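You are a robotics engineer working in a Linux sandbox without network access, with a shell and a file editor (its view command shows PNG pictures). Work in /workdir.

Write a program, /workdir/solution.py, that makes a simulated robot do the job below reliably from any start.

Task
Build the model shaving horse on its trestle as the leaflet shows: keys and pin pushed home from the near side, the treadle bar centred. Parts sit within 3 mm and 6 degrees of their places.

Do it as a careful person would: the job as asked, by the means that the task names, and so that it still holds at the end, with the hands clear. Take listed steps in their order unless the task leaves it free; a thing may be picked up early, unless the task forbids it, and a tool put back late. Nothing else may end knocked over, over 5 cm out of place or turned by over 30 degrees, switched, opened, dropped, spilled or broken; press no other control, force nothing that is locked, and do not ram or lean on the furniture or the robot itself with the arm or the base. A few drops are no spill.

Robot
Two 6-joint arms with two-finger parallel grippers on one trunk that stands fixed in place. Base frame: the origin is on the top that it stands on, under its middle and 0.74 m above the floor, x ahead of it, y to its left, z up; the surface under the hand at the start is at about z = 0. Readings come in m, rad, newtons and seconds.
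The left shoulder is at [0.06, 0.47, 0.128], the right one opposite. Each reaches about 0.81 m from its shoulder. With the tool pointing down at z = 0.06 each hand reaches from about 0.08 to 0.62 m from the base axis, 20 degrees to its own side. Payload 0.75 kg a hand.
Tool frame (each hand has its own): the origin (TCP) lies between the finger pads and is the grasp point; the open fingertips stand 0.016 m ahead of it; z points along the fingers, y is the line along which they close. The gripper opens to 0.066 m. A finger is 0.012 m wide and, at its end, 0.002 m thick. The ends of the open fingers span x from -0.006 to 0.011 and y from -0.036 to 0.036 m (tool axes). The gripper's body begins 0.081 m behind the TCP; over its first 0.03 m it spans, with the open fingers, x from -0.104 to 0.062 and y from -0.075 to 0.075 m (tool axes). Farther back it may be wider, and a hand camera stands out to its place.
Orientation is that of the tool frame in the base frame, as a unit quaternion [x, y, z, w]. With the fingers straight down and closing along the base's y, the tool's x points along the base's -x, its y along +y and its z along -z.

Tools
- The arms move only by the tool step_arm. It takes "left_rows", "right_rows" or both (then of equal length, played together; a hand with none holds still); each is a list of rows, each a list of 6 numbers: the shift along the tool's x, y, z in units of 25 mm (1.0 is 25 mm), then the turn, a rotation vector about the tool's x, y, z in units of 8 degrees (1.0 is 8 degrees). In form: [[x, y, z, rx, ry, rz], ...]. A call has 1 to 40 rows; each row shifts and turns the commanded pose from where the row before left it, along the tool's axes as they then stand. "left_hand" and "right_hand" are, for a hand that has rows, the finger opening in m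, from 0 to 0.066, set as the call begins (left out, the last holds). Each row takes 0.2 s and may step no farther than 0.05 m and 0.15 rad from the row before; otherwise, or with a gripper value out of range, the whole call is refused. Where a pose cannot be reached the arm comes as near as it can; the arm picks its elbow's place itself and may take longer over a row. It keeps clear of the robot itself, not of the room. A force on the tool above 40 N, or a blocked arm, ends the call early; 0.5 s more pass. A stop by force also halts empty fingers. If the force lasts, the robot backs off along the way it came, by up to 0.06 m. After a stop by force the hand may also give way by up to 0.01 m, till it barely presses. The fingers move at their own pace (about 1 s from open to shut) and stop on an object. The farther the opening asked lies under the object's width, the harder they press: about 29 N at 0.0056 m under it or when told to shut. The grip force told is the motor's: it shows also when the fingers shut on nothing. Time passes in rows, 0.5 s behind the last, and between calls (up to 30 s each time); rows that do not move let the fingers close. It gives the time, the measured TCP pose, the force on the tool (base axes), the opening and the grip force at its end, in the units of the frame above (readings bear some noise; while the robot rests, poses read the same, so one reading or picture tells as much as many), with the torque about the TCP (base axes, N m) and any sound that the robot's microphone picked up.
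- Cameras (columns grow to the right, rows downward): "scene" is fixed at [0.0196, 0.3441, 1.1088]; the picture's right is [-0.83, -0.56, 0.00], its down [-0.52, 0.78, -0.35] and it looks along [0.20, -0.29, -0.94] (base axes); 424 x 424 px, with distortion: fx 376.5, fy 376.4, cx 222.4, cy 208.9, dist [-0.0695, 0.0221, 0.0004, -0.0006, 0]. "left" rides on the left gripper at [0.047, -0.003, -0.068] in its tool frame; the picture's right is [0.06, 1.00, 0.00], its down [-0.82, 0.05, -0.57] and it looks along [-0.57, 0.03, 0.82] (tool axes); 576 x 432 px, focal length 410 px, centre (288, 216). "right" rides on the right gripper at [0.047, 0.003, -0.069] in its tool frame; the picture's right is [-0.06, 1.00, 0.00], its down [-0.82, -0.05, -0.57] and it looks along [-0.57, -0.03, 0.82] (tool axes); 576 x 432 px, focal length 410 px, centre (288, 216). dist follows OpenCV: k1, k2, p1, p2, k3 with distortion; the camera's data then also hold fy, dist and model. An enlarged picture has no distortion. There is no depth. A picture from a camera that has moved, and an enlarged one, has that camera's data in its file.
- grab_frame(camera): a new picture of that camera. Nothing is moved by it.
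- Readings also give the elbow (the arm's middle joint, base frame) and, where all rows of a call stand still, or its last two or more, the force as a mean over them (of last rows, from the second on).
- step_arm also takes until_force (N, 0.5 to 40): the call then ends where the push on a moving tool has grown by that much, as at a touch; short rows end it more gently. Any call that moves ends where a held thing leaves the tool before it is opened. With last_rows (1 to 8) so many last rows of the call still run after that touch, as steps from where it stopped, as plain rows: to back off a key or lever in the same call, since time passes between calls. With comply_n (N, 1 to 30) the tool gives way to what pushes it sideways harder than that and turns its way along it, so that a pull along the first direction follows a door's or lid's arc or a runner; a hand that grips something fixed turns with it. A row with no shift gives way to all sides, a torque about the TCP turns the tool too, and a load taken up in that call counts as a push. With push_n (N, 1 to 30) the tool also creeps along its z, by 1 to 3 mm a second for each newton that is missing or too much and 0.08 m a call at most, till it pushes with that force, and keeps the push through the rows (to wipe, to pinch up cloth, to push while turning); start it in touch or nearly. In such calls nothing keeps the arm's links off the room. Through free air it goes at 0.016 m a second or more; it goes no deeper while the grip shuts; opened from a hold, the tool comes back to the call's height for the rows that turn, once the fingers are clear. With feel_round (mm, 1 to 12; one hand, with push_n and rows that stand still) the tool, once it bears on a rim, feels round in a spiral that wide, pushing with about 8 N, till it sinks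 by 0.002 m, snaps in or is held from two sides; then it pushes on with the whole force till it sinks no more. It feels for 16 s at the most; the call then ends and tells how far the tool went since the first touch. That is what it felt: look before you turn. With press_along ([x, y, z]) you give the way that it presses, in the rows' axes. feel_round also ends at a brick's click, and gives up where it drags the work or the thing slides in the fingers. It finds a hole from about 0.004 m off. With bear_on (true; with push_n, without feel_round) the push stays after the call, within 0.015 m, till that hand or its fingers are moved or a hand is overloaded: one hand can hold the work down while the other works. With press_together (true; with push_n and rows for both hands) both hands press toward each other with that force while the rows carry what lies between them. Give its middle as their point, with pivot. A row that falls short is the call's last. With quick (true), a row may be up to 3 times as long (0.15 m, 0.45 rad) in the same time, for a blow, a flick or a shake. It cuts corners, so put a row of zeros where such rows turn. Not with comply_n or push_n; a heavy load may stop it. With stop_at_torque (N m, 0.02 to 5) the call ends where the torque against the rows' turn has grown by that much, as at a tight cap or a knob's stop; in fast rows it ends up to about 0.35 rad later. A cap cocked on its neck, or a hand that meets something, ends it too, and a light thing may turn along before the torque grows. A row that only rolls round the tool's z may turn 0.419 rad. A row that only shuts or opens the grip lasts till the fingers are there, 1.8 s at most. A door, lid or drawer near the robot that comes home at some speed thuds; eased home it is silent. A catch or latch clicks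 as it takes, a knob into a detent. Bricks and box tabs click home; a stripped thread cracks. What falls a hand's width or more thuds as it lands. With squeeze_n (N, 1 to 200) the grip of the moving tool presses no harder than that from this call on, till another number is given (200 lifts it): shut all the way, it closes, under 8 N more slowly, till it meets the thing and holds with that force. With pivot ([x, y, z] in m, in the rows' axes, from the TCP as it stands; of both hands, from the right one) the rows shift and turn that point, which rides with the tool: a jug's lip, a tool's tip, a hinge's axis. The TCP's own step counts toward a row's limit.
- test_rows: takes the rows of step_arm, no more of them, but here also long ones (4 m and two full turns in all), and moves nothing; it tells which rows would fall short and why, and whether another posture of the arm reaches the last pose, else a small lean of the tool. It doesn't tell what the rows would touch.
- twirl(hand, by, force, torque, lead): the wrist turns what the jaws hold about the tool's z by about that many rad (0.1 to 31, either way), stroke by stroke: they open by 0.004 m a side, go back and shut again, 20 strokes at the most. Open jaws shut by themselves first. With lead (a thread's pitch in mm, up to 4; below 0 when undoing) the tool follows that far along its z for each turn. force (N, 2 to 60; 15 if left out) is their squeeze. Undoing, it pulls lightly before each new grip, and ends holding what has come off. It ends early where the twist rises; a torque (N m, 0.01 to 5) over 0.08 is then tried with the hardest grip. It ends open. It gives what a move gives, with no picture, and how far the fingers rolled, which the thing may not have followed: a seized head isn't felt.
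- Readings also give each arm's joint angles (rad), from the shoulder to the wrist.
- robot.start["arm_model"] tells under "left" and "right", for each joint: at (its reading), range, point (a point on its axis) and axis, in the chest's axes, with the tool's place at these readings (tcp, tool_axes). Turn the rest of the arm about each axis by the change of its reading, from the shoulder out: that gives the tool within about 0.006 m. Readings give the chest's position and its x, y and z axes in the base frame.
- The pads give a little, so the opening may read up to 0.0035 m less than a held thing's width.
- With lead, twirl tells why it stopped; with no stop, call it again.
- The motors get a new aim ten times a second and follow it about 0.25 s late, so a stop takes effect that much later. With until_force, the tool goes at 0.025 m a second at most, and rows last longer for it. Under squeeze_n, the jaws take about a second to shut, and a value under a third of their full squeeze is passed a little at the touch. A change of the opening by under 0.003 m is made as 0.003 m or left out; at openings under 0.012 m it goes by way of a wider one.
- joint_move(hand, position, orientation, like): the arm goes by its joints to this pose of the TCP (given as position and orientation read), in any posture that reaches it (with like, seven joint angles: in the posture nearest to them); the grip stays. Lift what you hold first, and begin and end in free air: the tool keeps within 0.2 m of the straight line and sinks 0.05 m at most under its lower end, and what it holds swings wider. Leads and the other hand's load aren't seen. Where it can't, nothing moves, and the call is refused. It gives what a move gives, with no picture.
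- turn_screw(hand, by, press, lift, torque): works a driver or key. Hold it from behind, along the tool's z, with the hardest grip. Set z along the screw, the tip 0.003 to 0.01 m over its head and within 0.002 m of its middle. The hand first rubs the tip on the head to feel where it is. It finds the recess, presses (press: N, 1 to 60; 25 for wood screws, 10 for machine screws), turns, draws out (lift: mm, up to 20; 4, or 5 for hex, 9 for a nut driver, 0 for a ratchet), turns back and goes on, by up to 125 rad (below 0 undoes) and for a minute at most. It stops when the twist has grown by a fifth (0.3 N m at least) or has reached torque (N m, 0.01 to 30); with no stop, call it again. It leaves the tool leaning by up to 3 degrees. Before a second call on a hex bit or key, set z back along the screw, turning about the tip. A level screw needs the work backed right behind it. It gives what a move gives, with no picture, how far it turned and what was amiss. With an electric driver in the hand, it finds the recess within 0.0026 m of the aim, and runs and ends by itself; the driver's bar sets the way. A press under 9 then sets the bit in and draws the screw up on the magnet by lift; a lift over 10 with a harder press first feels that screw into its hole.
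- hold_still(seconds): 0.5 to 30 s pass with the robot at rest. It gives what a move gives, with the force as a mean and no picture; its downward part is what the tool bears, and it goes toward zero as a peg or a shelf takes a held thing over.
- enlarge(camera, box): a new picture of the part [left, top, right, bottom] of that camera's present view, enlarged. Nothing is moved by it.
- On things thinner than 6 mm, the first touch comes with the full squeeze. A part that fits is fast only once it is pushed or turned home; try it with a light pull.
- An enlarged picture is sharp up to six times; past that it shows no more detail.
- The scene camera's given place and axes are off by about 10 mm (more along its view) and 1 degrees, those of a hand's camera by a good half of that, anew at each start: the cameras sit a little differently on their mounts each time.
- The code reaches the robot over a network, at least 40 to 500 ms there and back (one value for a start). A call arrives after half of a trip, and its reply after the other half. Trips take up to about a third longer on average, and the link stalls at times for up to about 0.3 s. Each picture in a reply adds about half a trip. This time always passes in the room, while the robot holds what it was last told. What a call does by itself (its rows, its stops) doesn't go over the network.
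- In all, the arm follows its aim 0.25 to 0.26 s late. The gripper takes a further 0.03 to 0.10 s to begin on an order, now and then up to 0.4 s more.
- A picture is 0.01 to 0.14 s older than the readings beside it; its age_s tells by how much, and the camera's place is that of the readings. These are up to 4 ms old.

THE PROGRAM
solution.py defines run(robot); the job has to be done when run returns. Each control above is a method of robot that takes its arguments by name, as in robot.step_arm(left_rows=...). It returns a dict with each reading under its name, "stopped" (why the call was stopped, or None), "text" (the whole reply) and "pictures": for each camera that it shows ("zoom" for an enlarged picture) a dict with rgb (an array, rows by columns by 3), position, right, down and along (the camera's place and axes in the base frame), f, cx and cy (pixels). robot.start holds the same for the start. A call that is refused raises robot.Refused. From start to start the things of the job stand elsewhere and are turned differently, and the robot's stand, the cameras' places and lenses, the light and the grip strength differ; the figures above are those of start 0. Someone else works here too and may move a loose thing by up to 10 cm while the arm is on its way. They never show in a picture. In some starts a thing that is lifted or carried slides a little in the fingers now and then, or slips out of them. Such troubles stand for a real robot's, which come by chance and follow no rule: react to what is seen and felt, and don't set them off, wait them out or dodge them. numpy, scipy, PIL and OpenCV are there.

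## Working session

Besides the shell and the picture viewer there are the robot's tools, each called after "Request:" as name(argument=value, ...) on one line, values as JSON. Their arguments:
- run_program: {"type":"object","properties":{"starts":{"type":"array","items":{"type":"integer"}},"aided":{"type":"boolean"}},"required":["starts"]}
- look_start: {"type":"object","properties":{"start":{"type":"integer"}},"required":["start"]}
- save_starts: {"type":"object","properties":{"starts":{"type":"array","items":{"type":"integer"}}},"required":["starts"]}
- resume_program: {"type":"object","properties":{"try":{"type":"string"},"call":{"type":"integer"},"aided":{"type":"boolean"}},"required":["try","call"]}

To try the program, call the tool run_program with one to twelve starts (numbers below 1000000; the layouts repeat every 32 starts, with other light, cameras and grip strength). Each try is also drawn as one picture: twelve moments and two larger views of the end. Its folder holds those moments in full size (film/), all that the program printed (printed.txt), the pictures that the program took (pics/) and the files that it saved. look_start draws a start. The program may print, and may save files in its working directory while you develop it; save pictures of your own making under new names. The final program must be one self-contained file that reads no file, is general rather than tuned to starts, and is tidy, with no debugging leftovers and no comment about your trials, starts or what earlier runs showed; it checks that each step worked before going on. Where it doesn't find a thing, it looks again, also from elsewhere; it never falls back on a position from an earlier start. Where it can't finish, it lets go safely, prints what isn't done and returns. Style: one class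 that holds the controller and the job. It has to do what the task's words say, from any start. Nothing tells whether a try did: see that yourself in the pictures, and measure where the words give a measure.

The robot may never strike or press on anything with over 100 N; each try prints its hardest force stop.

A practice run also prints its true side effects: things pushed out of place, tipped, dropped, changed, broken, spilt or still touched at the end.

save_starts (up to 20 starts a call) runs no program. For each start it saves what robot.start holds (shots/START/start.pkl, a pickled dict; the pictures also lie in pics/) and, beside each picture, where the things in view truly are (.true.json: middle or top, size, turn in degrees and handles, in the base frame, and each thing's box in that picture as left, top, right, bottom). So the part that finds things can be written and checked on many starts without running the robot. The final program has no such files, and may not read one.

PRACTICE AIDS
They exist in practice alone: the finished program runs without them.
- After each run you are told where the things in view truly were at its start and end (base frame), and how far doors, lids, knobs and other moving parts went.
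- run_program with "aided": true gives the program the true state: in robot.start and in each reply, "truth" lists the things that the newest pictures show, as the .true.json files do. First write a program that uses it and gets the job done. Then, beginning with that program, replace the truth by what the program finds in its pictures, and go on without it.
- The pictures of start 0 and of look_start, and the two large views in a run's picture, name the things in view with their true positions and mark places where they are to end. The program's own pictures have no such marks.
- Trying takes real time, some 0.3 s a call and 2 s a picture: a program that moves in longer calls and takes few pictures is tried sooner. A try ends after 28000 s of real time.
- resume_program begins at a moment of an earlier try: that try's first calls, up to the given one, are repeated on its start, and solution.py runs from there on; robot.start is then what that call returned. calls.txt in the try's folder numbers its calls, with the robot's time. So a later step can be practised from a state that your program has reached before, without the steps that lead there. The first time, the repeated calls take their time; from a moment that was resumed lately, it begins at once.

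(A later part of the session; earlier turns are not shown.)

```bash
cd /workdir; wc -l src/*.py dev/*.py; ls runs | tail -20
```

```text
  237 src/a_geometry.py
  103 src/b_models.py
  169 src/c_vision.py
  160 src/c_vision2.py
  191 src/d_arm.py
  185 src/f_class.py
  131 src/g_survey.py
   93 src/h_plan.py
   40 dev/core.py
   44 dev/ex2.py
   62 dev/ex3.py
   36 dev/lib0.py
   34 dev/lib1.py
   23 dev/mock.py
   10 dev/mont.py
   58 dev/shape.py
 1576 total
010_start12
010_start3
011_start12
011_start3
012_start3
013_start3
013_start9
014_start3
014_start9
015_start9
016_start9
017_start36
017_start45
017_start48
017_start50
017_start52
017_start57
017_start59
017_start63
018_start3
```

```bash
cd /workdir; cat src/a_geometry.py src/b_models.py
```

```text
"""Build the model shaving horse on its trestle.

Every part is found by matching its solid model to the hand cameras' pictures.
A held part and the place it goes to are measured in the same picture, so the
arms' own errors drop out before each fit is made.
"""
import functools
import itertools
from types import SimpleNamespace as Record

import cv2
import numpy as np
from scipy.linalg import block_diag
from scipy.optimize import least_squares
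from scipy.spatial import ConvexHull
from scipy.spatial.distance import cdist
from scipy.spatial.transform import Rotation

MM = 0.001
DEG = np.pi / 180
X, Y, Z = np.eye(3)


# ---------------------------------------------------------------- poses

def pose(position=(0, 0, 0), rotation=np.eye(3)):
    """4 x 4 poses from positions and rotation matrices."""
    result = np.zeros(np.broadcast_shapes(np.shape(position)[:-1], rotation.shape[:-2]) + (4, 4))
    result[..., :3, :3], result[..., :3, 3], result[..., 3, 3] = rotation, position, 1
    return result


def skew(v):
    return np.array([[0, -v[2], v[1]], [v[2], 0, -v[0]], [-v[1], v[0], 0]])


def turn(vector):
    """The rotation matrix of a rotation vector."""
    return cv2.Rodrigues(np.asarray(vector, float))[0]


def spin(axis, angles):
    """Rotation matrices about one axis."""
    angles, cross = np.asarray(angles)[..., None, None], skew(axis)
    return np.eye(3) + np.sin(angles) * cross + (1 - np.cos(angles)) * (cross @ cross)


def turn_vector(rotation):
    return Rotation.from_matrix(rotation).as_rotvec()


def inverse(frame):
    back = np.swapaxes(frame[..., :3, :3], -1, -2)
    return pose(-(back @ frame[..., :3, 3:])[..., 0], back)


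def place(frame, points):
    """Points of a frame in outer axes; a stack of frames gives a stack of point sets."""
    origin = frame[:3, 3] if frame.ndim == 2 else frame[..., None, :3, 3]
    return np.asarray(points, float) @ np.swapaxes(frame[..., :3, :3], -1, -2) + origin


def flat_pose(x, y, yaw, z=0.0):
    return pose((x, y, z), spin(Z, yaw))


def yaw_of(frame):
    return np.arctan2(frame[1, 0], frame[0, 0])


def wrap(angle):
    return (angle + np.pi) % (2 * np.pi) - np.pi


def unit(vectors):
    vectors = np.asarray(vectors, float)
    return vectors / (np.linalg.norm(vectors, axis=-1, keepdims=True) + 1e-12)


def shifted(frame, shift):
    return pose(frame[..., :3, 3] + shift, frame[..., :3, :3])


def gap_between(a, b):
    """Distance and angle between two poses."""
    twist = twist_between(a, b)
    return np.linalg.norm(twist[..., :3], axis=-1), np.linalg.norm(twist[..., 3:], axis=-1)


def nudged(frame, twist):
    """The pose moved by a shift and a turn about its own origin, both in outer axes."""
    return pose(frame[:3, 3] + twist[:3], turn(twist[3:]) @ frame[:3, :3])


def twist_between(start, end):
    turned = turn_vector(end[..., :3, :3] @ np.swapaxes(start[..., :3, :3], -1, -2))
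    return np.concatenate([end[..., :3, 3] - start[..., :3, 3], turned], -1)


def turned(axis, degrees):
    return pose(rotation=spin(axis, np.multiply(degrees, DEG)))


def at(x=0.0, y=0.0, z=0.0):
    """A shift given in mm."""
    return pose(np.array([x, y, z]) * MM)


# ---------------------------------------------------------------- solid models (drawn in mm)

def rectangle(width, depth, x=0.0, y=0.0):
    return np.array([[1, 1], [-1, 1], [-1, -1], [1, -1]]) * [width / 2, depth / 2] + [x, y]


def circle(diameter, x=0.0, y=0.0, corners=16):
    angles = np.arange(corners) * 2 * np.pi / corners
    return np.c_[np.cos(angles), np.sin(angles)] * diameter / 2 + [x, y]


def inset(outline, by):
    """A convex, anticlockwise outline with all its sides moved inward."""
    along = unit(np.roll(outline, -1, 0) - outline)
    inward = np.c_[-along[:, 1], along[:, 0]]
    before = np.roll(inward, 1, 0)
    return outline + by * (inward + before) / (1 + np.sum(inward * before, 1))[:, None]


def clipped(outline, by):
    """An outline with its corners cut off."""
    return np.stack([outline + by * unit(np.roll(outline, side, 0) - outline) for side in (1, -1)], 1).reshape(-1, 2)


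def superellipse(width, depth, corners=24):
    rim = circle(2, corners=corners).round(9)
    return np.sign(rim) * np.abs(rim) ** 0.6 * [width / 2, depth / 2]


def loft(sections, stuff=None, axis='z'):
    """A piece through (height, outline) sections; with no stuff it is a hole.

    Along y, outlines are drawn in x and z.
    """
    rings = np.array([np.c_[outline, np.full(len(outline), height)] for height, outline in sections]) * MM
    if axis == 'y':
        rings = rings[:, ::-1][:, :, [0, 2, 1]]
    return Record(rings=rings, stuff=stuff)


def prism(outline, low, high, stuff=None, chamfers=(0, 0), axis='z'):
    """A straight piece with chamfered ends; a hole's chamfers widen it."""
    sections = [(low + chamfers[0], outline), (high - chamfers[1], outline)]
    side = 1 if stuff else -1
    if chamfers[0]:
        sections.insert(0, (low, inset(outline, side * chamfers[0])))
    if chamfers[1]:
        sections.append((high, inset(outline, side * chamfers[1])))
    return loft(sections, stuff, axis)


def bore(outline, near, far, sink=0.0):
    """A hole along y, countersunk at its near end."""
    return prism(outline, near, far, None, (sink, 0), 'y')


def piece_edges(piece):
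    """The edges of a piece, as their two ends and the normals of the two faces beside them."""
    rings = piece.rings
    after = np.roll(rings, -1, 1)
    sides = unit(np.cross(after[1:] - rings[:-1], rings[1:] - after[:-1])) * (1 if piece.stuff else -1)
    caps = [np.broadcast_to(way * unit(np.cross(ring, np.roll(ring, -1, 0)).sum(0)), (1,) + ring.shape)
            for way, ring in ((-1, rings[0]), (1, rings[-1]))]
    faces = np.concatenate([caps[0], sides, caps[1]])
    around = np.stack([rings, after, faces[:-1], faces[1:]], 2)
    lengthwise = np.stack([rings[:-1], rings[1:], sides, np.roll(sides, 1, 1)], 2)
    return np.concatenate([around.reshape(-1, 4, 3), lengthwise.reshape(-1, 4, 3)])


def bounding_planes(points):
    equations = ConvexHull(points).equations
    return equations[np.unique(equations.round(5), axis=0, return_index=True)[1]]


def solid(*pieces, spacing=0.6 * MM, steps=1):
    """A model made of convex pieces and holes, with samples along its edges and boxes that cover it in steps."""
    edges = np.concatenate([piece_edges(piece) for piece in pieces])
    counts = np.maximum(1, np.linalg.norm(edges[:, 1] - edges[:, 0], axis=1) // spacing).astype(int)
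    share = np.concatenate([(np.arange(n) + 0.5) / n for n in counts])[:, None]
    edges = np.repeat(edges, counts, 0)
    cells, signs = [], []
    for piece in pieces:
        spans = [piece.rings] if piece.stuff else [piece.rings[i:i + 2] for i in range(len(piece.rings) - 1)]
        cells += [bounding_planes(span.reshape(-1, 3)) for span in spans]
        signs += [1.0 if piece.stuff else -1.0] * len(spans)
    corners = np.concatenate([piece.rings.reshape(-1, 3) for piece in pieces if piece.stuff])
    middle = (corners.min(0) + corners.max(0)) / 2
    layers = [piece.rings for piece in pieces if piece.stuff] if steps == 1 else [
        np.linspace(*piece.rings, steps + 1)[k:k + 2] for piece in pieces for k in range(steps)]
    bounds = np.array([[rings.min((0, 1)), rings.max((0, 1))] for rings in layers])
    return Record(pieces=pieces, corners=corners, middle=middle, spacing=spacing, bounds=bounds,
                  stuffs=sorted({piece.stuff for piece in pieces} - {None}),
                  radius=np.linalg.norm(corners - middle, axis=1).max(),
                  points=edges[:, 0] + share * (edges[:, 1] - edges[:, 0]),
                  tangents=unit(edges[:, 1] - edges[:, 0]), normals=edges[:, 2:],
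                  sharp=np.sum(edges[:, 2] * edges[:, 3], 1) < np.cos(35 * DEG),
                  rank=np.arange(len(edges)) * 0.6180339887 % 1,
                  planes=np.concatenate(cells), signs=np.array(signs),
                  starts=np.cumsum([0] + [len(cell) for cell in cells[:-1]]))


def thickness(model, frame, eye, points):
    """How much of a model's material lies between the eye and each point."""
    back = inverse(frame)
    eye = place(back, eye)
    rays = place(back, points) - eye
    lengths = np.linalg.norm(rays, axis=1)
    rays = rays / lengths[:, None]
    near = np.linalg.norm(np.cross(rays, model.middle - eye), axis=1) < model.radius
    result = np.zeros(len(points))
    if near.any():
        slope = (rays[near] @ model.planes[:, :3].T).astype(np.float32)
        slope[slope == 0] = 1e-12
        reach = -(model.planes[:, :3] @ eye + model.planes[:, 3]).astype(np.float32) / slope
        enter = np.maximum.reduceat(np.where(slope < 0, reach, 0), model.starts, 1)
        leave = np.minimum.reduceat(np.where(slope > 0, reach, 9), model.starts, 1)
        chords = np.minimum(leave, lengths[near, None]) - np.maximum(enter, 0)
        result[near] = np.maximum(chords, 0) @ model.signs
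    return result


def covering_balls(model):
    """Balls (x, y, z and radius) that together hold a model."""
    balls = []
    for low, high in model.bounds:
        counts = np.ceil((high - low) / np.clip((high - low).min(), 8 * MM, 0.12 * model.radius + 8 * MM) - 0.01)
        cell = (high - low) / counts
        balls += [[*low + (np.array(index) + 0.5) * cell, np.linalg.norm(cell) / 2] for index in np.ndindex(*counts.astype(int))]
    return np.array(balls)


# ---------------------------------------------------------------- the kit

def fingers(gap):
    """Both fingers at an opening, in the tool frame, with the middle of their ends on its z."""
    half = gap / MM / 2
    return solid(*[loft([(-45, rectangle(40.6, 19.5, -0.9, side * (half + 12.8))),
                         (16, rectangle(10, 1.4, 0, side * (half + 0.7)))], 'dark') for side in (-1, 1)])


def tenon(low, high, key_height, stuff):
    """A tenon with a bevelled top and the hole for its key."""
    shaft = rectangle(17.9, 14)
    return (loft([(low, shaft), (high - 2, shaft), (high, rectangle(14.2, 14))], stuff),
            bore(rectangle(8.6, 12, 0, key_height), -7, 7, 0.9))


def kind(name, *pieces, lies=(), same=(), alike=(), grips=(), holds=(), floor=0.0, **options):
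    """A kind of thing.

    lies: turns that lay it down in the ways it can rest; same: turns that leave it unchanged;
    alike: turns that nearly do; grips: point, closing axis, width and cost of each place to take it;
    holds and floor: the names of the things that may rest on it, and at what height.
    """
    model = solid(*pieces, **options)
    rests = []
    for lying in lies or [np.eye(4)]:
        corners = place(lying, model.corners)
        rests.append(shifted(lying, -np.r_[place(lying, model.middle)[:2], corners[:, 2].min()]))
    return Record(name=name, model=model, stuff=pieces[0].stuff, rests=rests, same=np.array([np.eye(4), *same]),
                  alike=[np.eye(4), *alike], grips=grips, holds=holds, floor=floor * MM,
                  balls=covering_balls(model) if grips else None)


UPRIGHT, HALF_TURN = np.eye(4), turned(Z, 180)
ROLLS = turned(Y, np.arange(15, 360, 15))
ON_A_SIDE = [turned(Y, 90), turned(X, 90)]
KEY_SLOPE = turned(X, -5)

TRESTLE = kind(
    'trestle', prism(rectangle(410, 130), 0, 16, 'walnut', (0, 1.5)),
    *[loft([(16, circle(11.6, a * 185.1, b * 44.7)), (85, circle(14.4, a * 161.3, b * 17.5))], 'maple')
      for a in (-1, 1) for b in (-1, 1)],
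    prism(rectangle(376, 48.2, -2.5), 85, 106, 'maple'),
    *[prism(rectangle(length, 14.5, x), 85, 106) for x, length in ((-155, 18.6), (-95, 18.6), (-27.7, 41.5))],
    *[prism(circle(7.8, x), 106, 128, 'walnut', (0, 1.4)) for x in (116, 144)], alike=[HALF_TURN], spacing=1.0 * MM)
LEAFLET = kind('leaflet', loft([(0, rectangle(420, 193)), (265, rectangle(420, 3, 0, 56))], 'paper'),
               spacing=2.0 * MM, steps=8)
BLOCK = kind('slotted block', prism(rectangle(180, 70), 0, 24, 'walnut', (0, 1.5)),
             *[prism(rectangle(length, 15.5, x), 8, 24) for x, length in ((-60, 19.5), (0, 19.5), (60, 27.5))],
             alike=[HALF_TURN], holds=['lever'], floor=8, spacing=1.0 * MM)
PIN_REST = kind('pin rest', *[prism(rectangle(200, 8, 0, y), 0, 12, 'maple') for y in (-16, 16)],
                *[prism(rectangle(8, 24, x), 0, 8, 'maple') for x in (-94, 94)],
                holds=['pin', 'treadle bar', 'key'], floor=11, spacing=1.0 * MM)
RISER = kind(
    'riser', prism(rectangle(17.9, 14.1), 0, 16, 'cherry'), prism(rectangle(29.9, 41.9), 16, 45.6, 'cherry'),
    *tenon(45.6, 90, 71.4, 'cherry'), lies=[UPRIGHT, *ON_A_SIDE], alike=[HALF_TURN],
    grips=[((0, 0, 78), Y, 14, 0), ((0, 0, 78), X, 18, 0), ((0, 0, 35), X, 30, 0.1), ((0, 0, 35), Y, 42, 0.1)])
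BRIDGE = kind(
    'bridge', prism(rectangle(219.4, 43.6), 0.5, 19.7, 'maple'),
    *[prism(rectangle(length, 14.4, x), 0.5, 19.7) for x, length in ((-85, 18.5), (-25, 18.5), (35, 31))],
    bore(circle(8.4, 35, 10), -21.8, -7.2, 1.4), bore(circle(8.4, 35, 10), 7.2, 21.8),
    lies=[UPRIGHT, turned(X, 90)], alike=[HALF_TURN],
    grips=[((0, 0, 10), Y, 44, 0), ((-20, 0, 10), Y, 44, 0.4), ((20, 0, 10), Y, 44, 0.4)])
LEVER = kind(
    'lever', loft([(0, rectangle(20, 14)), (3, rectangle(25.8, 14)), (148.8, rectangle(25.8, 14))], 'maple'),
    *tenon(148.8, 195, 176.3, 'maple'), bore(circle(8.4, 0, 127.5), -7, 7, 1.4), bore(circle(9.5, 0, 24), -7, 7, 1.2),
    lies=[at(z=0), *ON_A_SIDE], alike=[HALF_TURN], grips=[((0, 0, 172), Y, 14, 0), ((0, 0, 172), X, 18, 0.2)])
HEAD = kind(
    'head', prism(np.array([(33, 14), (17, 24), (-33, 24), (-33, -24), (17, -24), (33, -14)]), 0, 22, 'walnut', (2, 2)),
    prism(rectangle(18.6, 14.4, -13.2), 0, 22), alike=[HALF_TURN], grips=[((-4, 0, 11), Y, 48, 0)])
SEAT = kind('seat', prism(superellipse(58, 92), 0, 14, 'cherry', (2, 2)),
            *[prism(circle(8.4, x), 0, 14) for x in (-14, 14)], same=[HALF_TURN], grips=[((0, 0, 7), X, 58, 0)])
PAD = kind('pad', prism(superellipse(54, 84), 0, 15, 'leather', (3.5, 3.5)),
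           same=[HALF_TURN], grips=[((0, 0, 7.5), X, 54, 0)])
KEY = kind('key', loft([(-28, rectangle(7.9, 14.6)), (28, rectangle(7.9, 4.8))], 'walnut', 'y'),
           lies=[KEY_SLOPE, turned(Y, 90)], same=[turned(Y, 180)], alike=[HALF_TURN @ turned(X, 10)],
           grips=[((0, -20, 0), X, 8, 0), ((0, -12, 0), X, 8, 0.5)])
PIN = kind('pin', prism(circle(14), -36.5, -19.5, 'brass', (1.6, 0), 'y'),
           loft([(-19.5, circle(7.9)), (30.2, circle(7.9)), (36.5, circle(3.4))], 'brass', 'y'),
           same=ROLLS, alike=[HALF_TURN], grips=[((0, -29.5, 0), X, 14, 0)])
BAR = kind('treadle bar', prism(circle(8.9), -60, 60, 'walnut', (1.5, 1.5), 'y'),
           same=[*ROLLS, HALF_TURN, *(HALF_TURN @ ROLLS)], grips=[((0, y, 0), X, 9, 0) for y in (-51, 51)])
KIT = (TRESTLE, LEAFLET, BRIDGE, BLOCK, PIN_REST, LEVER, SEAT, HEAD, PAD, RISER, RISER, BAR, PIN, KEY, KEY, KEY)


def step(kind, on, seat, way, *gates, flips=()):
    """A step of the leaflet: a part goes to its seat on an earlier step's part (0 is the trestle).

    It gets there along a way, and meets a new hole at each of the gates, given as distances from its seat.
    """
    return Record(kind=kind, on=on, seat=seat, way=way, gates=np.array(gates) * MM)


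LEAFLET_STEPS = (
    step(RISER, 0, at(-155, 0, 90), -Z, 16), step(RISER, 0, at(-95, 0, 90), -Z, 16),
    step(BRIDGE, 0, at(-70, 0, 135.3), -Z, 44.2),
    step(KEY, 1, at(0, 3, 70.3) @ KEY_SLOPE, Y, 38), step(KEY, 2, at(0, 3, 70.3) @ KEY_SLOPE, Y, 38),
    step(LEVER, 0, at(-34.4, 0, 16), -Z, 139, 90), step(PIN, 3, at(35, -2.3, 10), Y, 56),
    step(BAR, 6, at(0, 0, 24), Y, 67), step(HEAD, 6, at(13.2, 0, 148.8), -Z, 46.2),
    step(KEY, 6, at(0, 3, 175.3) @ KEY_SLOPE, Y, 38),
    step(SEAT, 0, at(130, 0, 106), -Z, 22), step(PAD, 0, at(130, 0, 120), -Z, 8))
```

```bash
cd /workdir; cat src/c_vision.py src/c_vision2.py
```

```text
# ---------------------------------------------------------------- pictures

def lens_of(picture):
    return dict(focal=picture['f'], centre=np.array([picture['cx'], picture['cy']]) - 0.5,
                size=np.array(np.shape(picture['rgb'])[1::-1]))


def make_view(picture):
    """A hand camera's picture, with the camera's pose as given."""
    rgb = np.asarray(picture['rgb'])
    axes = Rotation.from_matrix(np.c_[picture['right'], picture['down'], picture['along']]).as_matrix()
    return Record(rgb=rgb, tone=cv2.GaussianBlur(np.sqrt(rgb.astype(np.float32) + 8), (0, 0), 0.7), **lens_of(picture),
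                  frame=pose(picture['position'], axes), blockers=[], balls=None, freedoms=())


def project(view, points):
    """Pixels and depths of points."""
    local = (points - view.frame[:3, 3]) @ view.frame[:3, :3]
    depth = np.maximum(local[..., 2], 0.005)
    return local[..., :2] / depth[..., None] * view.focal + view.centre, depth


def point_at(view, pixels, height):
    """Where the rays of pixels meet the level plane at a height."""
    rays = (pixels - view.centre) / view.focal @ view.frame[:3, :2].T + view.frame[:3, 2]
    return view.frame[:3, 3] + rays * (height - view.frame[2, 3]) / np.minimum(rays[..., 2:], -0.05)


def in_picture(view, pixels, margin=3):
    return np.all((pixels >= margin) & (pixels < view.size - 1 - margin), axis=-1)


def lookup(image, pixels):
    pixels = pixels.astype(np.float32)
    return cv2.remap(image, pixels[..., 0], pixels[..., 1], cv2.INTER_LINEAR, borderMode=cv2.BORDER_REPLICATE)


def in_sight(eye, points, centres, radii):
    """Which points no ball hides from the eye."""
    lengths = np.linalg.norm(points - eye, axis=1)[:, None]
    along = unit(points - eye) @ (centres - eye).T
    nearest = np.clip(along, 0, lengths)
    return np.all(np.sum((centres - eye) ** 2, 1) - 2 * along * nearest + nearest ** 2 > radii ** 2, 1)


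def visible_edges(view, model, frame, others=(), pitch=4.0):
    """Samples of the edges that a model shows in a view, with their normals in the picture."""
    eye = view.frame[:3, 3]
    sight = place(inverse(frame), eye) - model.points
    facing = np.einsum('nkj,nj->nk', model.normals, sight) > 0
    outline = facing[:, 0] != facing[:, 1]
    density = np.linalg.norm(np.cross(model.tangents, sight), axis=1) / np.sum(sight ** 2, 1)
    index = np.flatnonzero((outline | (facing.all(1) & model.sharp))
                           & (model.rank < density * view.focal * model.spacing / pitch))
    points = place(frame, model.points[index])
    pixels, depth = project(view, points)
    keep = in_picture(view, pixels) & (depth > 0.03)
    for other, other_frame in [(model, frame), *others, *view.blockers]:
        keep[keep] = thickness(other, other_frame, eye, points[keep]) < 0.3 * MM
    if view.balls:
        keep[keep] = in_sight(eye, points[keep], *view.balls)
    index, points, pixels = index[keep], points[keep], pixels[keep]
    along = unit(project(view, points + model.tangents[index] @ frame[:3, :3].T * 0.1 * MM)[0] - pixels)
    return Record(local=model.points[index], pixels=pixels, across=np.c_[-along[:, 1], along[:, 0]],
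                  weight=np.where(outline[index], 1.0, 0.5))


def edge_peaks(view, edges, reach, count=4):
    """Offsets and strengths of the strongest picture edges across each sample."""
    steps = np.arange(-reach - 2, reach + 3)
    line = edges.pixels[:, None] + edges.across[:, None] * steps[:, None]
    along = edges.across[:, None, ::-1] * [1.5, -1.5]
    profile = sum(lookup(view.tone, line + side * along) for side in (-1, 0, 1)) / 3
    slope = np.linalg.norm(profile[:, 2:] - profile[:, :-2], axis=2)
    before, here, after = slope[:, :-2], slope[:, 1:-1], slope[:, 2:]
    strength = np.where((here >= before) & (here > after), here, 0)
    offset = steps[2:-2] + np.clip(0.5 * (before - after) / np.minimum(before - 2 * here + after, -1e-6), -0.5, 0.5)
    best = np.argsort(-strength, 1)[:, :count]
    strength = np.maximum(np.take_along_axis(strength, best, 1) - 0.12, 0)
    return np.take_along_axis(offset, best, 1), strength ** 2 / (strength ** 2 + 0.35 ** 2)


def edge_shifts(view, frame, edges):
    """Where samples are, how far each has moved across its edge, and how a shift moves it further."""
    points = place(frame, edges.local)
    pixels, depth = project(view, points)
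    slant = np.sum(edges.across * (pixels - view.centre), 1) / view.focal
    pull = np.c_[edges.across, -slant] @ view.frame[:3, :3].T * (view.focal / depth)[:, None]
    return points, np.sum((pixels - edges.pixels) * edges.across, 1), pull


def freedom(centre, shift, angle, axes=np.eye(3)):
    """A way in which poses may be off: spreads of shifts along, and of turns about, axes through a centre."""
    return Record(centre=np.array(centre), basis=block_diag(axes * shift, axes * angle))


def body(model, frame, *freedoms):
    return Record(model=model, frame=frame, freedoms=freedoms)


def changed(record, **fields):
    return Record(**{**vars(record), **fields})


def fit(views, bodies, others=(), reach=10, start=None):
    """Move bodies and cameras, within their freedoms, till the bodies' edges lie on the pictures' edges.

    Gives the bodies' poses, the moved views, each freedom's covariance, and for each view and body
    how many edge samples are in sight and how many of them found an edge.
    """
    freedoms = list({id(each): each for item in [*views, *bodies] for each in item.freedoms}.values())
    slots = {id(each): slice(6 * k, 6 * k + 6) for k, each in enumerate(freedoms)}
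    amounts, spread = np.zeros(6 * len(freedoms)) if start is None else start, reach / 2

    def moved(item):
        frame = item.frame
        for each in reversed(item.freedoms):
            twist = each.basis @ amounts[slots[id(each)]]
            frame = pose(each.centre + twist[:3], turn(twist[3:])) @ shifted(frame, -each.centre)
        return frame

    while True:
        last, pairs = spread < 1.0, []
        hits, totals = np.zeros((2, len(views), len(bodies)))
        solids = [(item.model, moved(item)) for item in bodies]
        for (v, view), k in itertools.product(enumerate(views), range(len(bodies))):
            view = changed(view, frame=moved(view))
            edges = visible_edges(view, *solids[k], [*others, *solids[:k], *solids[k + 1:]])
            if len(edges.local):
                pairs.append((v, k, edges) + edge_peaks(view, edges, int(2 * spread) + 2))
        for _ in range(5):
            information, push = np.eye(len(amounts)), -amounts
            cameras, frames = [changed(view, frame=moved(view)) for view in views], [moved(item) for item in bodies]
            for v, k, edges, offsets, strengths in pairs:
                points, shifts, pull = edge_shifts(cameras[v], frames[k], edges)
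                rows = np.zeros((len(points), len(amounts)))
                for sign, item in ((1, bodies[k]), (-1, views[v])):
                    for each in item.freedoms:
                        rows[:, slots[id(each)]] += sign * np.c_[pull, np.cross(points - each.centre, pull)] @ each.basis
                misses = offsets - shifts[:, None]
                likely = strengths * np.exp(-0.5 * (misses / spread) ** 2)
                likely *= edges.weight[:, None] / (likely.sum(1, keepdims=True) + 0.25) * 0.3 / spread ** 2
                information += rows.T @ (rows * likely.sum(1)[:, None])
                push = push + rows.T @ np.sum(likely * misses, 1)
                hits[v, k] = edges.weight @ np.max(strengths * np.exp(-0.5 * (misses / 1.2) ** 2), 1)
                totals[v, k] = edges.weight.sum()
            amounts = amounts + np.linalg.solve(information, push)
            spread = max(0.8, spread * 0.87)
        if last:
            covariance = np.linalg.inv(information)
            share = hits.sum() / max(totals.sum(), 5)
            return Record(frames=[moved(item) for item in bodies], views=[changed(view, frame=moved(view)) for view in views],
                          covariances=[each.basis @ covariance[slots[id(each)], slots[id(each)]] @ each.basis.T
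                                       for each in freedoms],
                          amounts=amounts, hits=hits, shares=hits.sum(0) / np.maximum(totals.sum(0), 5), share=share,
                          merit=hits.sum() * share - 0.25 * amounts @ amounts)


def best_fit(views, bodies, others=(), reach=10, tries=1, enough=1.0):
    """The best of several fits that begin at poses strewn within the freedoms, or the first that is good enough."""
    random, best = np.random.default_rng(1), fit(views, bodies, others, reach)
    for attempt in range(1, tries):
        if best.share >= enough:
            break
        start = best.amounts * (attempt % 2) + random.uniform(0.2, 1.2) * random.normal(size=len(best.amounts))
        best = max(best, fit(views, bodies, others, reach, start), key=lambda result: result.merit)
    return best


# ---------------------------------------------------------------- finding things by colour and outline

# Each stuff's colour against the table's, in the terms of log_colours, and its spreads.
STUFFS = {'table': ((0, 0, -0.1), (0.05, 0.04, 0.4)), 'maple': ((0.29, -0.25, 0.4), (0.045, 0.07, 0.38)),
          'cherry': ((0.53, -0.36, -0.2), (0.05, 0.08, 0.38)), 'walnut': ((0.47, -0.15, -0.45), (0.05, 0.075, 0.33)),
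          'brass': ((0, -0.8, 0.15), (0.11, 0.25, 0.4)), 'leather': ((0, -0.37, 0.05), (0.04, 0.05, 0.25)),
          'dark': ((0.33, -0.08, -0.95), (0.04, 0.09, 0.35)), 'paper': ((0.35, -0.03, 0.6), (0.035, 0.06, 0.3))}


def log_colours(view):
    """Each pixel's purpleness, blueness and brightness; the first hardly changes with the light."""
    red, green, blue = cv2.split(np.log(cv2.GaussianBlur(view.rgb.astype(np.float32), (0, 0), 0.8) + 6))
    return cv2.merge([red - green + 0.7 * (blue - green), blue - green, green])


def table_colour(views):
    """The colour of the table, which is the greenest large surface in some views."""
    colours = np.concatenate([log_colours(view)[::6, ::6].reshape(-1, 3) for view in views])
    return np.median(colours[colours[:, 0] < np.percentile(colours[:, 0], 10) + 0.1], 0)


def stuff_shares(view, table):
    """How likely each pixel is to show each stuff."""
    channels = cv2.split(log_colours(view) - np.float32(table))
    odds = {stuff: np.exp(-0.5 * sum(((channel - m) / s) ** 2 for channel, m, s in zip(channels, mean, spread)))
            / float(np.prod(spread)) for stuff, (mean, spread) in STUFFS.items()}
    total = sum(odds.values()) + 1
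    return {stuff: each / total for stuff, each in odds.items()}


def scaled(view, scale, corner=(0, 0), size=None):
    """The lens of a view's picture when it is scaled and then cut from a corner."""
    return changed(view, focal=view.focal * scale, centre=(view.centre + 0.5) * scale - 0.5 - corner,
                   size=view.size * scale if size is None else size)


def sketch(view, model, frame):
    """A picture of a model in which each pixel holds the number of its stuff, from one on."""
    canvas = np.zeros(view.size[::-1], np.uint8)
    for piece in model.pieces:
        pixels, depth = project(view, place(frame, piece.rings.reshape(-1, 3)))
        if piece.stuff and depth.max() > 0.02:
            cv2.fillConvexPoly(canvas, cv2.convexHull(np.int32(np.clip(pixels, -30000, 30000) * 16)),
                               1 + list(STUFFS).index(piece.stuff), shift=4)
    return canvas


def grown(mask, by):
    return cv2.dilate(mask.astype(np.uint8), cv2.getStructuringElement(cv2.MORPH_ELLIPSE, (2 * by + 1,) * 2)) > 0


def ground_points(view):
    """Where each pixel's ray meets the table's plane."""
    return point_at(view, np.mgrid[:view.size[0], :view.size[1]].T, 0.0)


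def evidence(view, solids, limits):
    """For each stuff, where a view shows it and where another; left out is what solids cover or lies off limits."""
    ground = ground_points(view)[..., :2]
    covered = np.any((ground < limits[0]) | (ground > limits[1]), -1)
    for model, frame in [*solids, *view.blockers]:
        covered |= sketch(view, model, frame) > 0
    free = np.float32(~grown(covered, 3))
    shares = {stuff: share * free for stuff, share in stuff_shares(view, view.arm.table).items() if stuff != 'dark'}
    known = sum(shares.values())
    return {stuff: cv2.merge([share, known - share]) for stuff, share in shares.items()}


def patches_of(view, signs, kind):
    """The middles of the patches in a view that could be part of a thing of some kind."""
    _, _, stats, middles = cv2.connectedComponentsWithStats(np.uint8(signs[kind.stuff][..., 0] > 0.5))
    points = point_at(view, middles[1:], 0.012)
    areas = stats[1:, cv2.CC_STAT_AREA] * (project(view, points)[1] / view.focal) ** 2
    whole = np.prod(np.sort(np.ptp(kind.model.corners, axis=0))[1:])
    return points[(areas > 0.06 * whole) & (areas < 3 * whole)]


def match_outline(view, signs, model, frames, slack):
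    """Slide a model's outline, in each of some poses at one place, over a view's evidence.

    Gives for each pose the share of its area that is borne out, and where it then stands.
    """
    middle = place(frames, model.middle[None])[:, 0].mean(0)
    pixel, depth = project(view, middle)
    scale = min(1.0, 30 * depth / (model.radius * view.focal))
    half, slide = 44, int(slack * view.focal * scale / depth) + 1
    corner = np.round((pixel + 0.5) * scale) - half
    small = scaled(view, scale, corner, (2 * half, 2 * half))
    cut = np.c_[np.eye(2), slide - corner]
    patches = {stuff: cv2.warpAffine(cv2.resize(signs[stuff], None, fx=scale, fy=scale, interpolation=cv2.INTER_AREA),
                                     cut, (2 * (half + slide),) * 2) for stuff in model.stuffs}
    own = sum(patch[..., 0] for patch in patches.values())
    results = []
    for frame in frames:
        drawn = sketch(small, model, frame)
        scores = -0.7 * cv2.matchTemplate(own, np.float32(grown(drawn, 4) & ~grown(drawn, 1)), cv2.TM_CCORR)
        for stuff, patch in patches.items():
            scores += cv2.matchTemplate(patch[..., 0] - patch[..., 1],
                                        np.float32(drawn == 1 + list(STUFFS).index(stuff)), cv2.TM_CCORR)
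        _, score, _, where = cv2.minMaxLoc(scores)
        start = place(frame, model.middle)
        end = point_at(view, project(view, start)[0] + (np.array(where) - slide) / scale, start[2])
        results.append((score / max(np.count_nonzero(drawn), 1), shifted(frame, end - start)))
    return results


def turned_about_middle(model, frame, angles):
    middle = place(frame, model.middle)
    return pose(middle, spin(Z, angles)) @ shifted(frame, -middle)


def best_outline(view, signs, model, frame, slack):
    """The score and pose of the best match of a model near a pose, however it is turned about the upright."""
    for swing, step in ((180, 9), (18, 6), (6, 2)):
        frames = turned_about_middle(model, frame, np.arange(-swing, swing + 1, step) * DEG)
        score, frame = max(match_outline(view, signs, model, frames, slack), key=lambda result: result[0])
        slack *= 0.4
    return score, frame


def agreement(views_and_signs, model, frame):
    """How far the colours in some views bear out a model at a pose, from -1 to 1."""
    score, area = 0.0, 0.0
    for view, sign in views_and_signs:
        drawn = sketch(view, model, frame)
        ring = grown(drawn, 7) & ~grown(drawn, 3)
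        for stuff in model.stuffs:
            inside = sign[stuff][drawn == 1 + list(STUFFS).index(stuff)].sum(0)
            score += inside[0] - inside[1] - 0.7 * sign[stuff][ring, 0].sum()
            area += inside.sum()
    return score / (area + 60)


def cover_colour(views, signs, model, random):
    """The pose in which a model too large for any one view covers most of its own colours and least of others."""
    small = [scaled(view, 1 / 8, size=view.size // 8) for view in views]
    gains = [cv2.resize(sum(sign[stuff][..., 0] for stuff in model.stuffs) - sign['table'] @ np.float32([1, 0.25]),
                        view.size, interpolation=cv2.INTER_AREA) for view, sign in zip(small, signs)]

    def gain(place_and_yaw):
        frame = flat_pose(*place_and_yaw)
        return sum(each[sketch(view, model, frame) > 0].sum() for view, each in zip(small, gains))

    spots = np.concatenate([point_at(view, np.argwhere(each.T > np.min([0.5, each.max() - 1e-6])), model.middle[2])
                            for view, each in zip(small, gains)])
    tries = np.c_[random.choice(spots[:, :2], 300), random.uniform(-np.pi, np.pi, 300)]
    for spread in 0.6 ** np.arange(7):
        best = np.array(sorted(tries, key=gain)[-5:])
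        tries = np.r_[best, np.repeat(best, 10, 0) + spread * random.normal(0, (0.05, 0.08, 0.5), (50, 3))]
    return flat_pose(*best[-1])


def resting_freedom(model, frame, shift, yaw, height=0.0, tilt=0.0):
    return freedom(place(frame, model.middle), [shift, shift, height], [tilt, tilt, yaw])


def lens_freedom(view, shift, angle):
    return freedom(view.frame[:3, 3], shift, angle)
```

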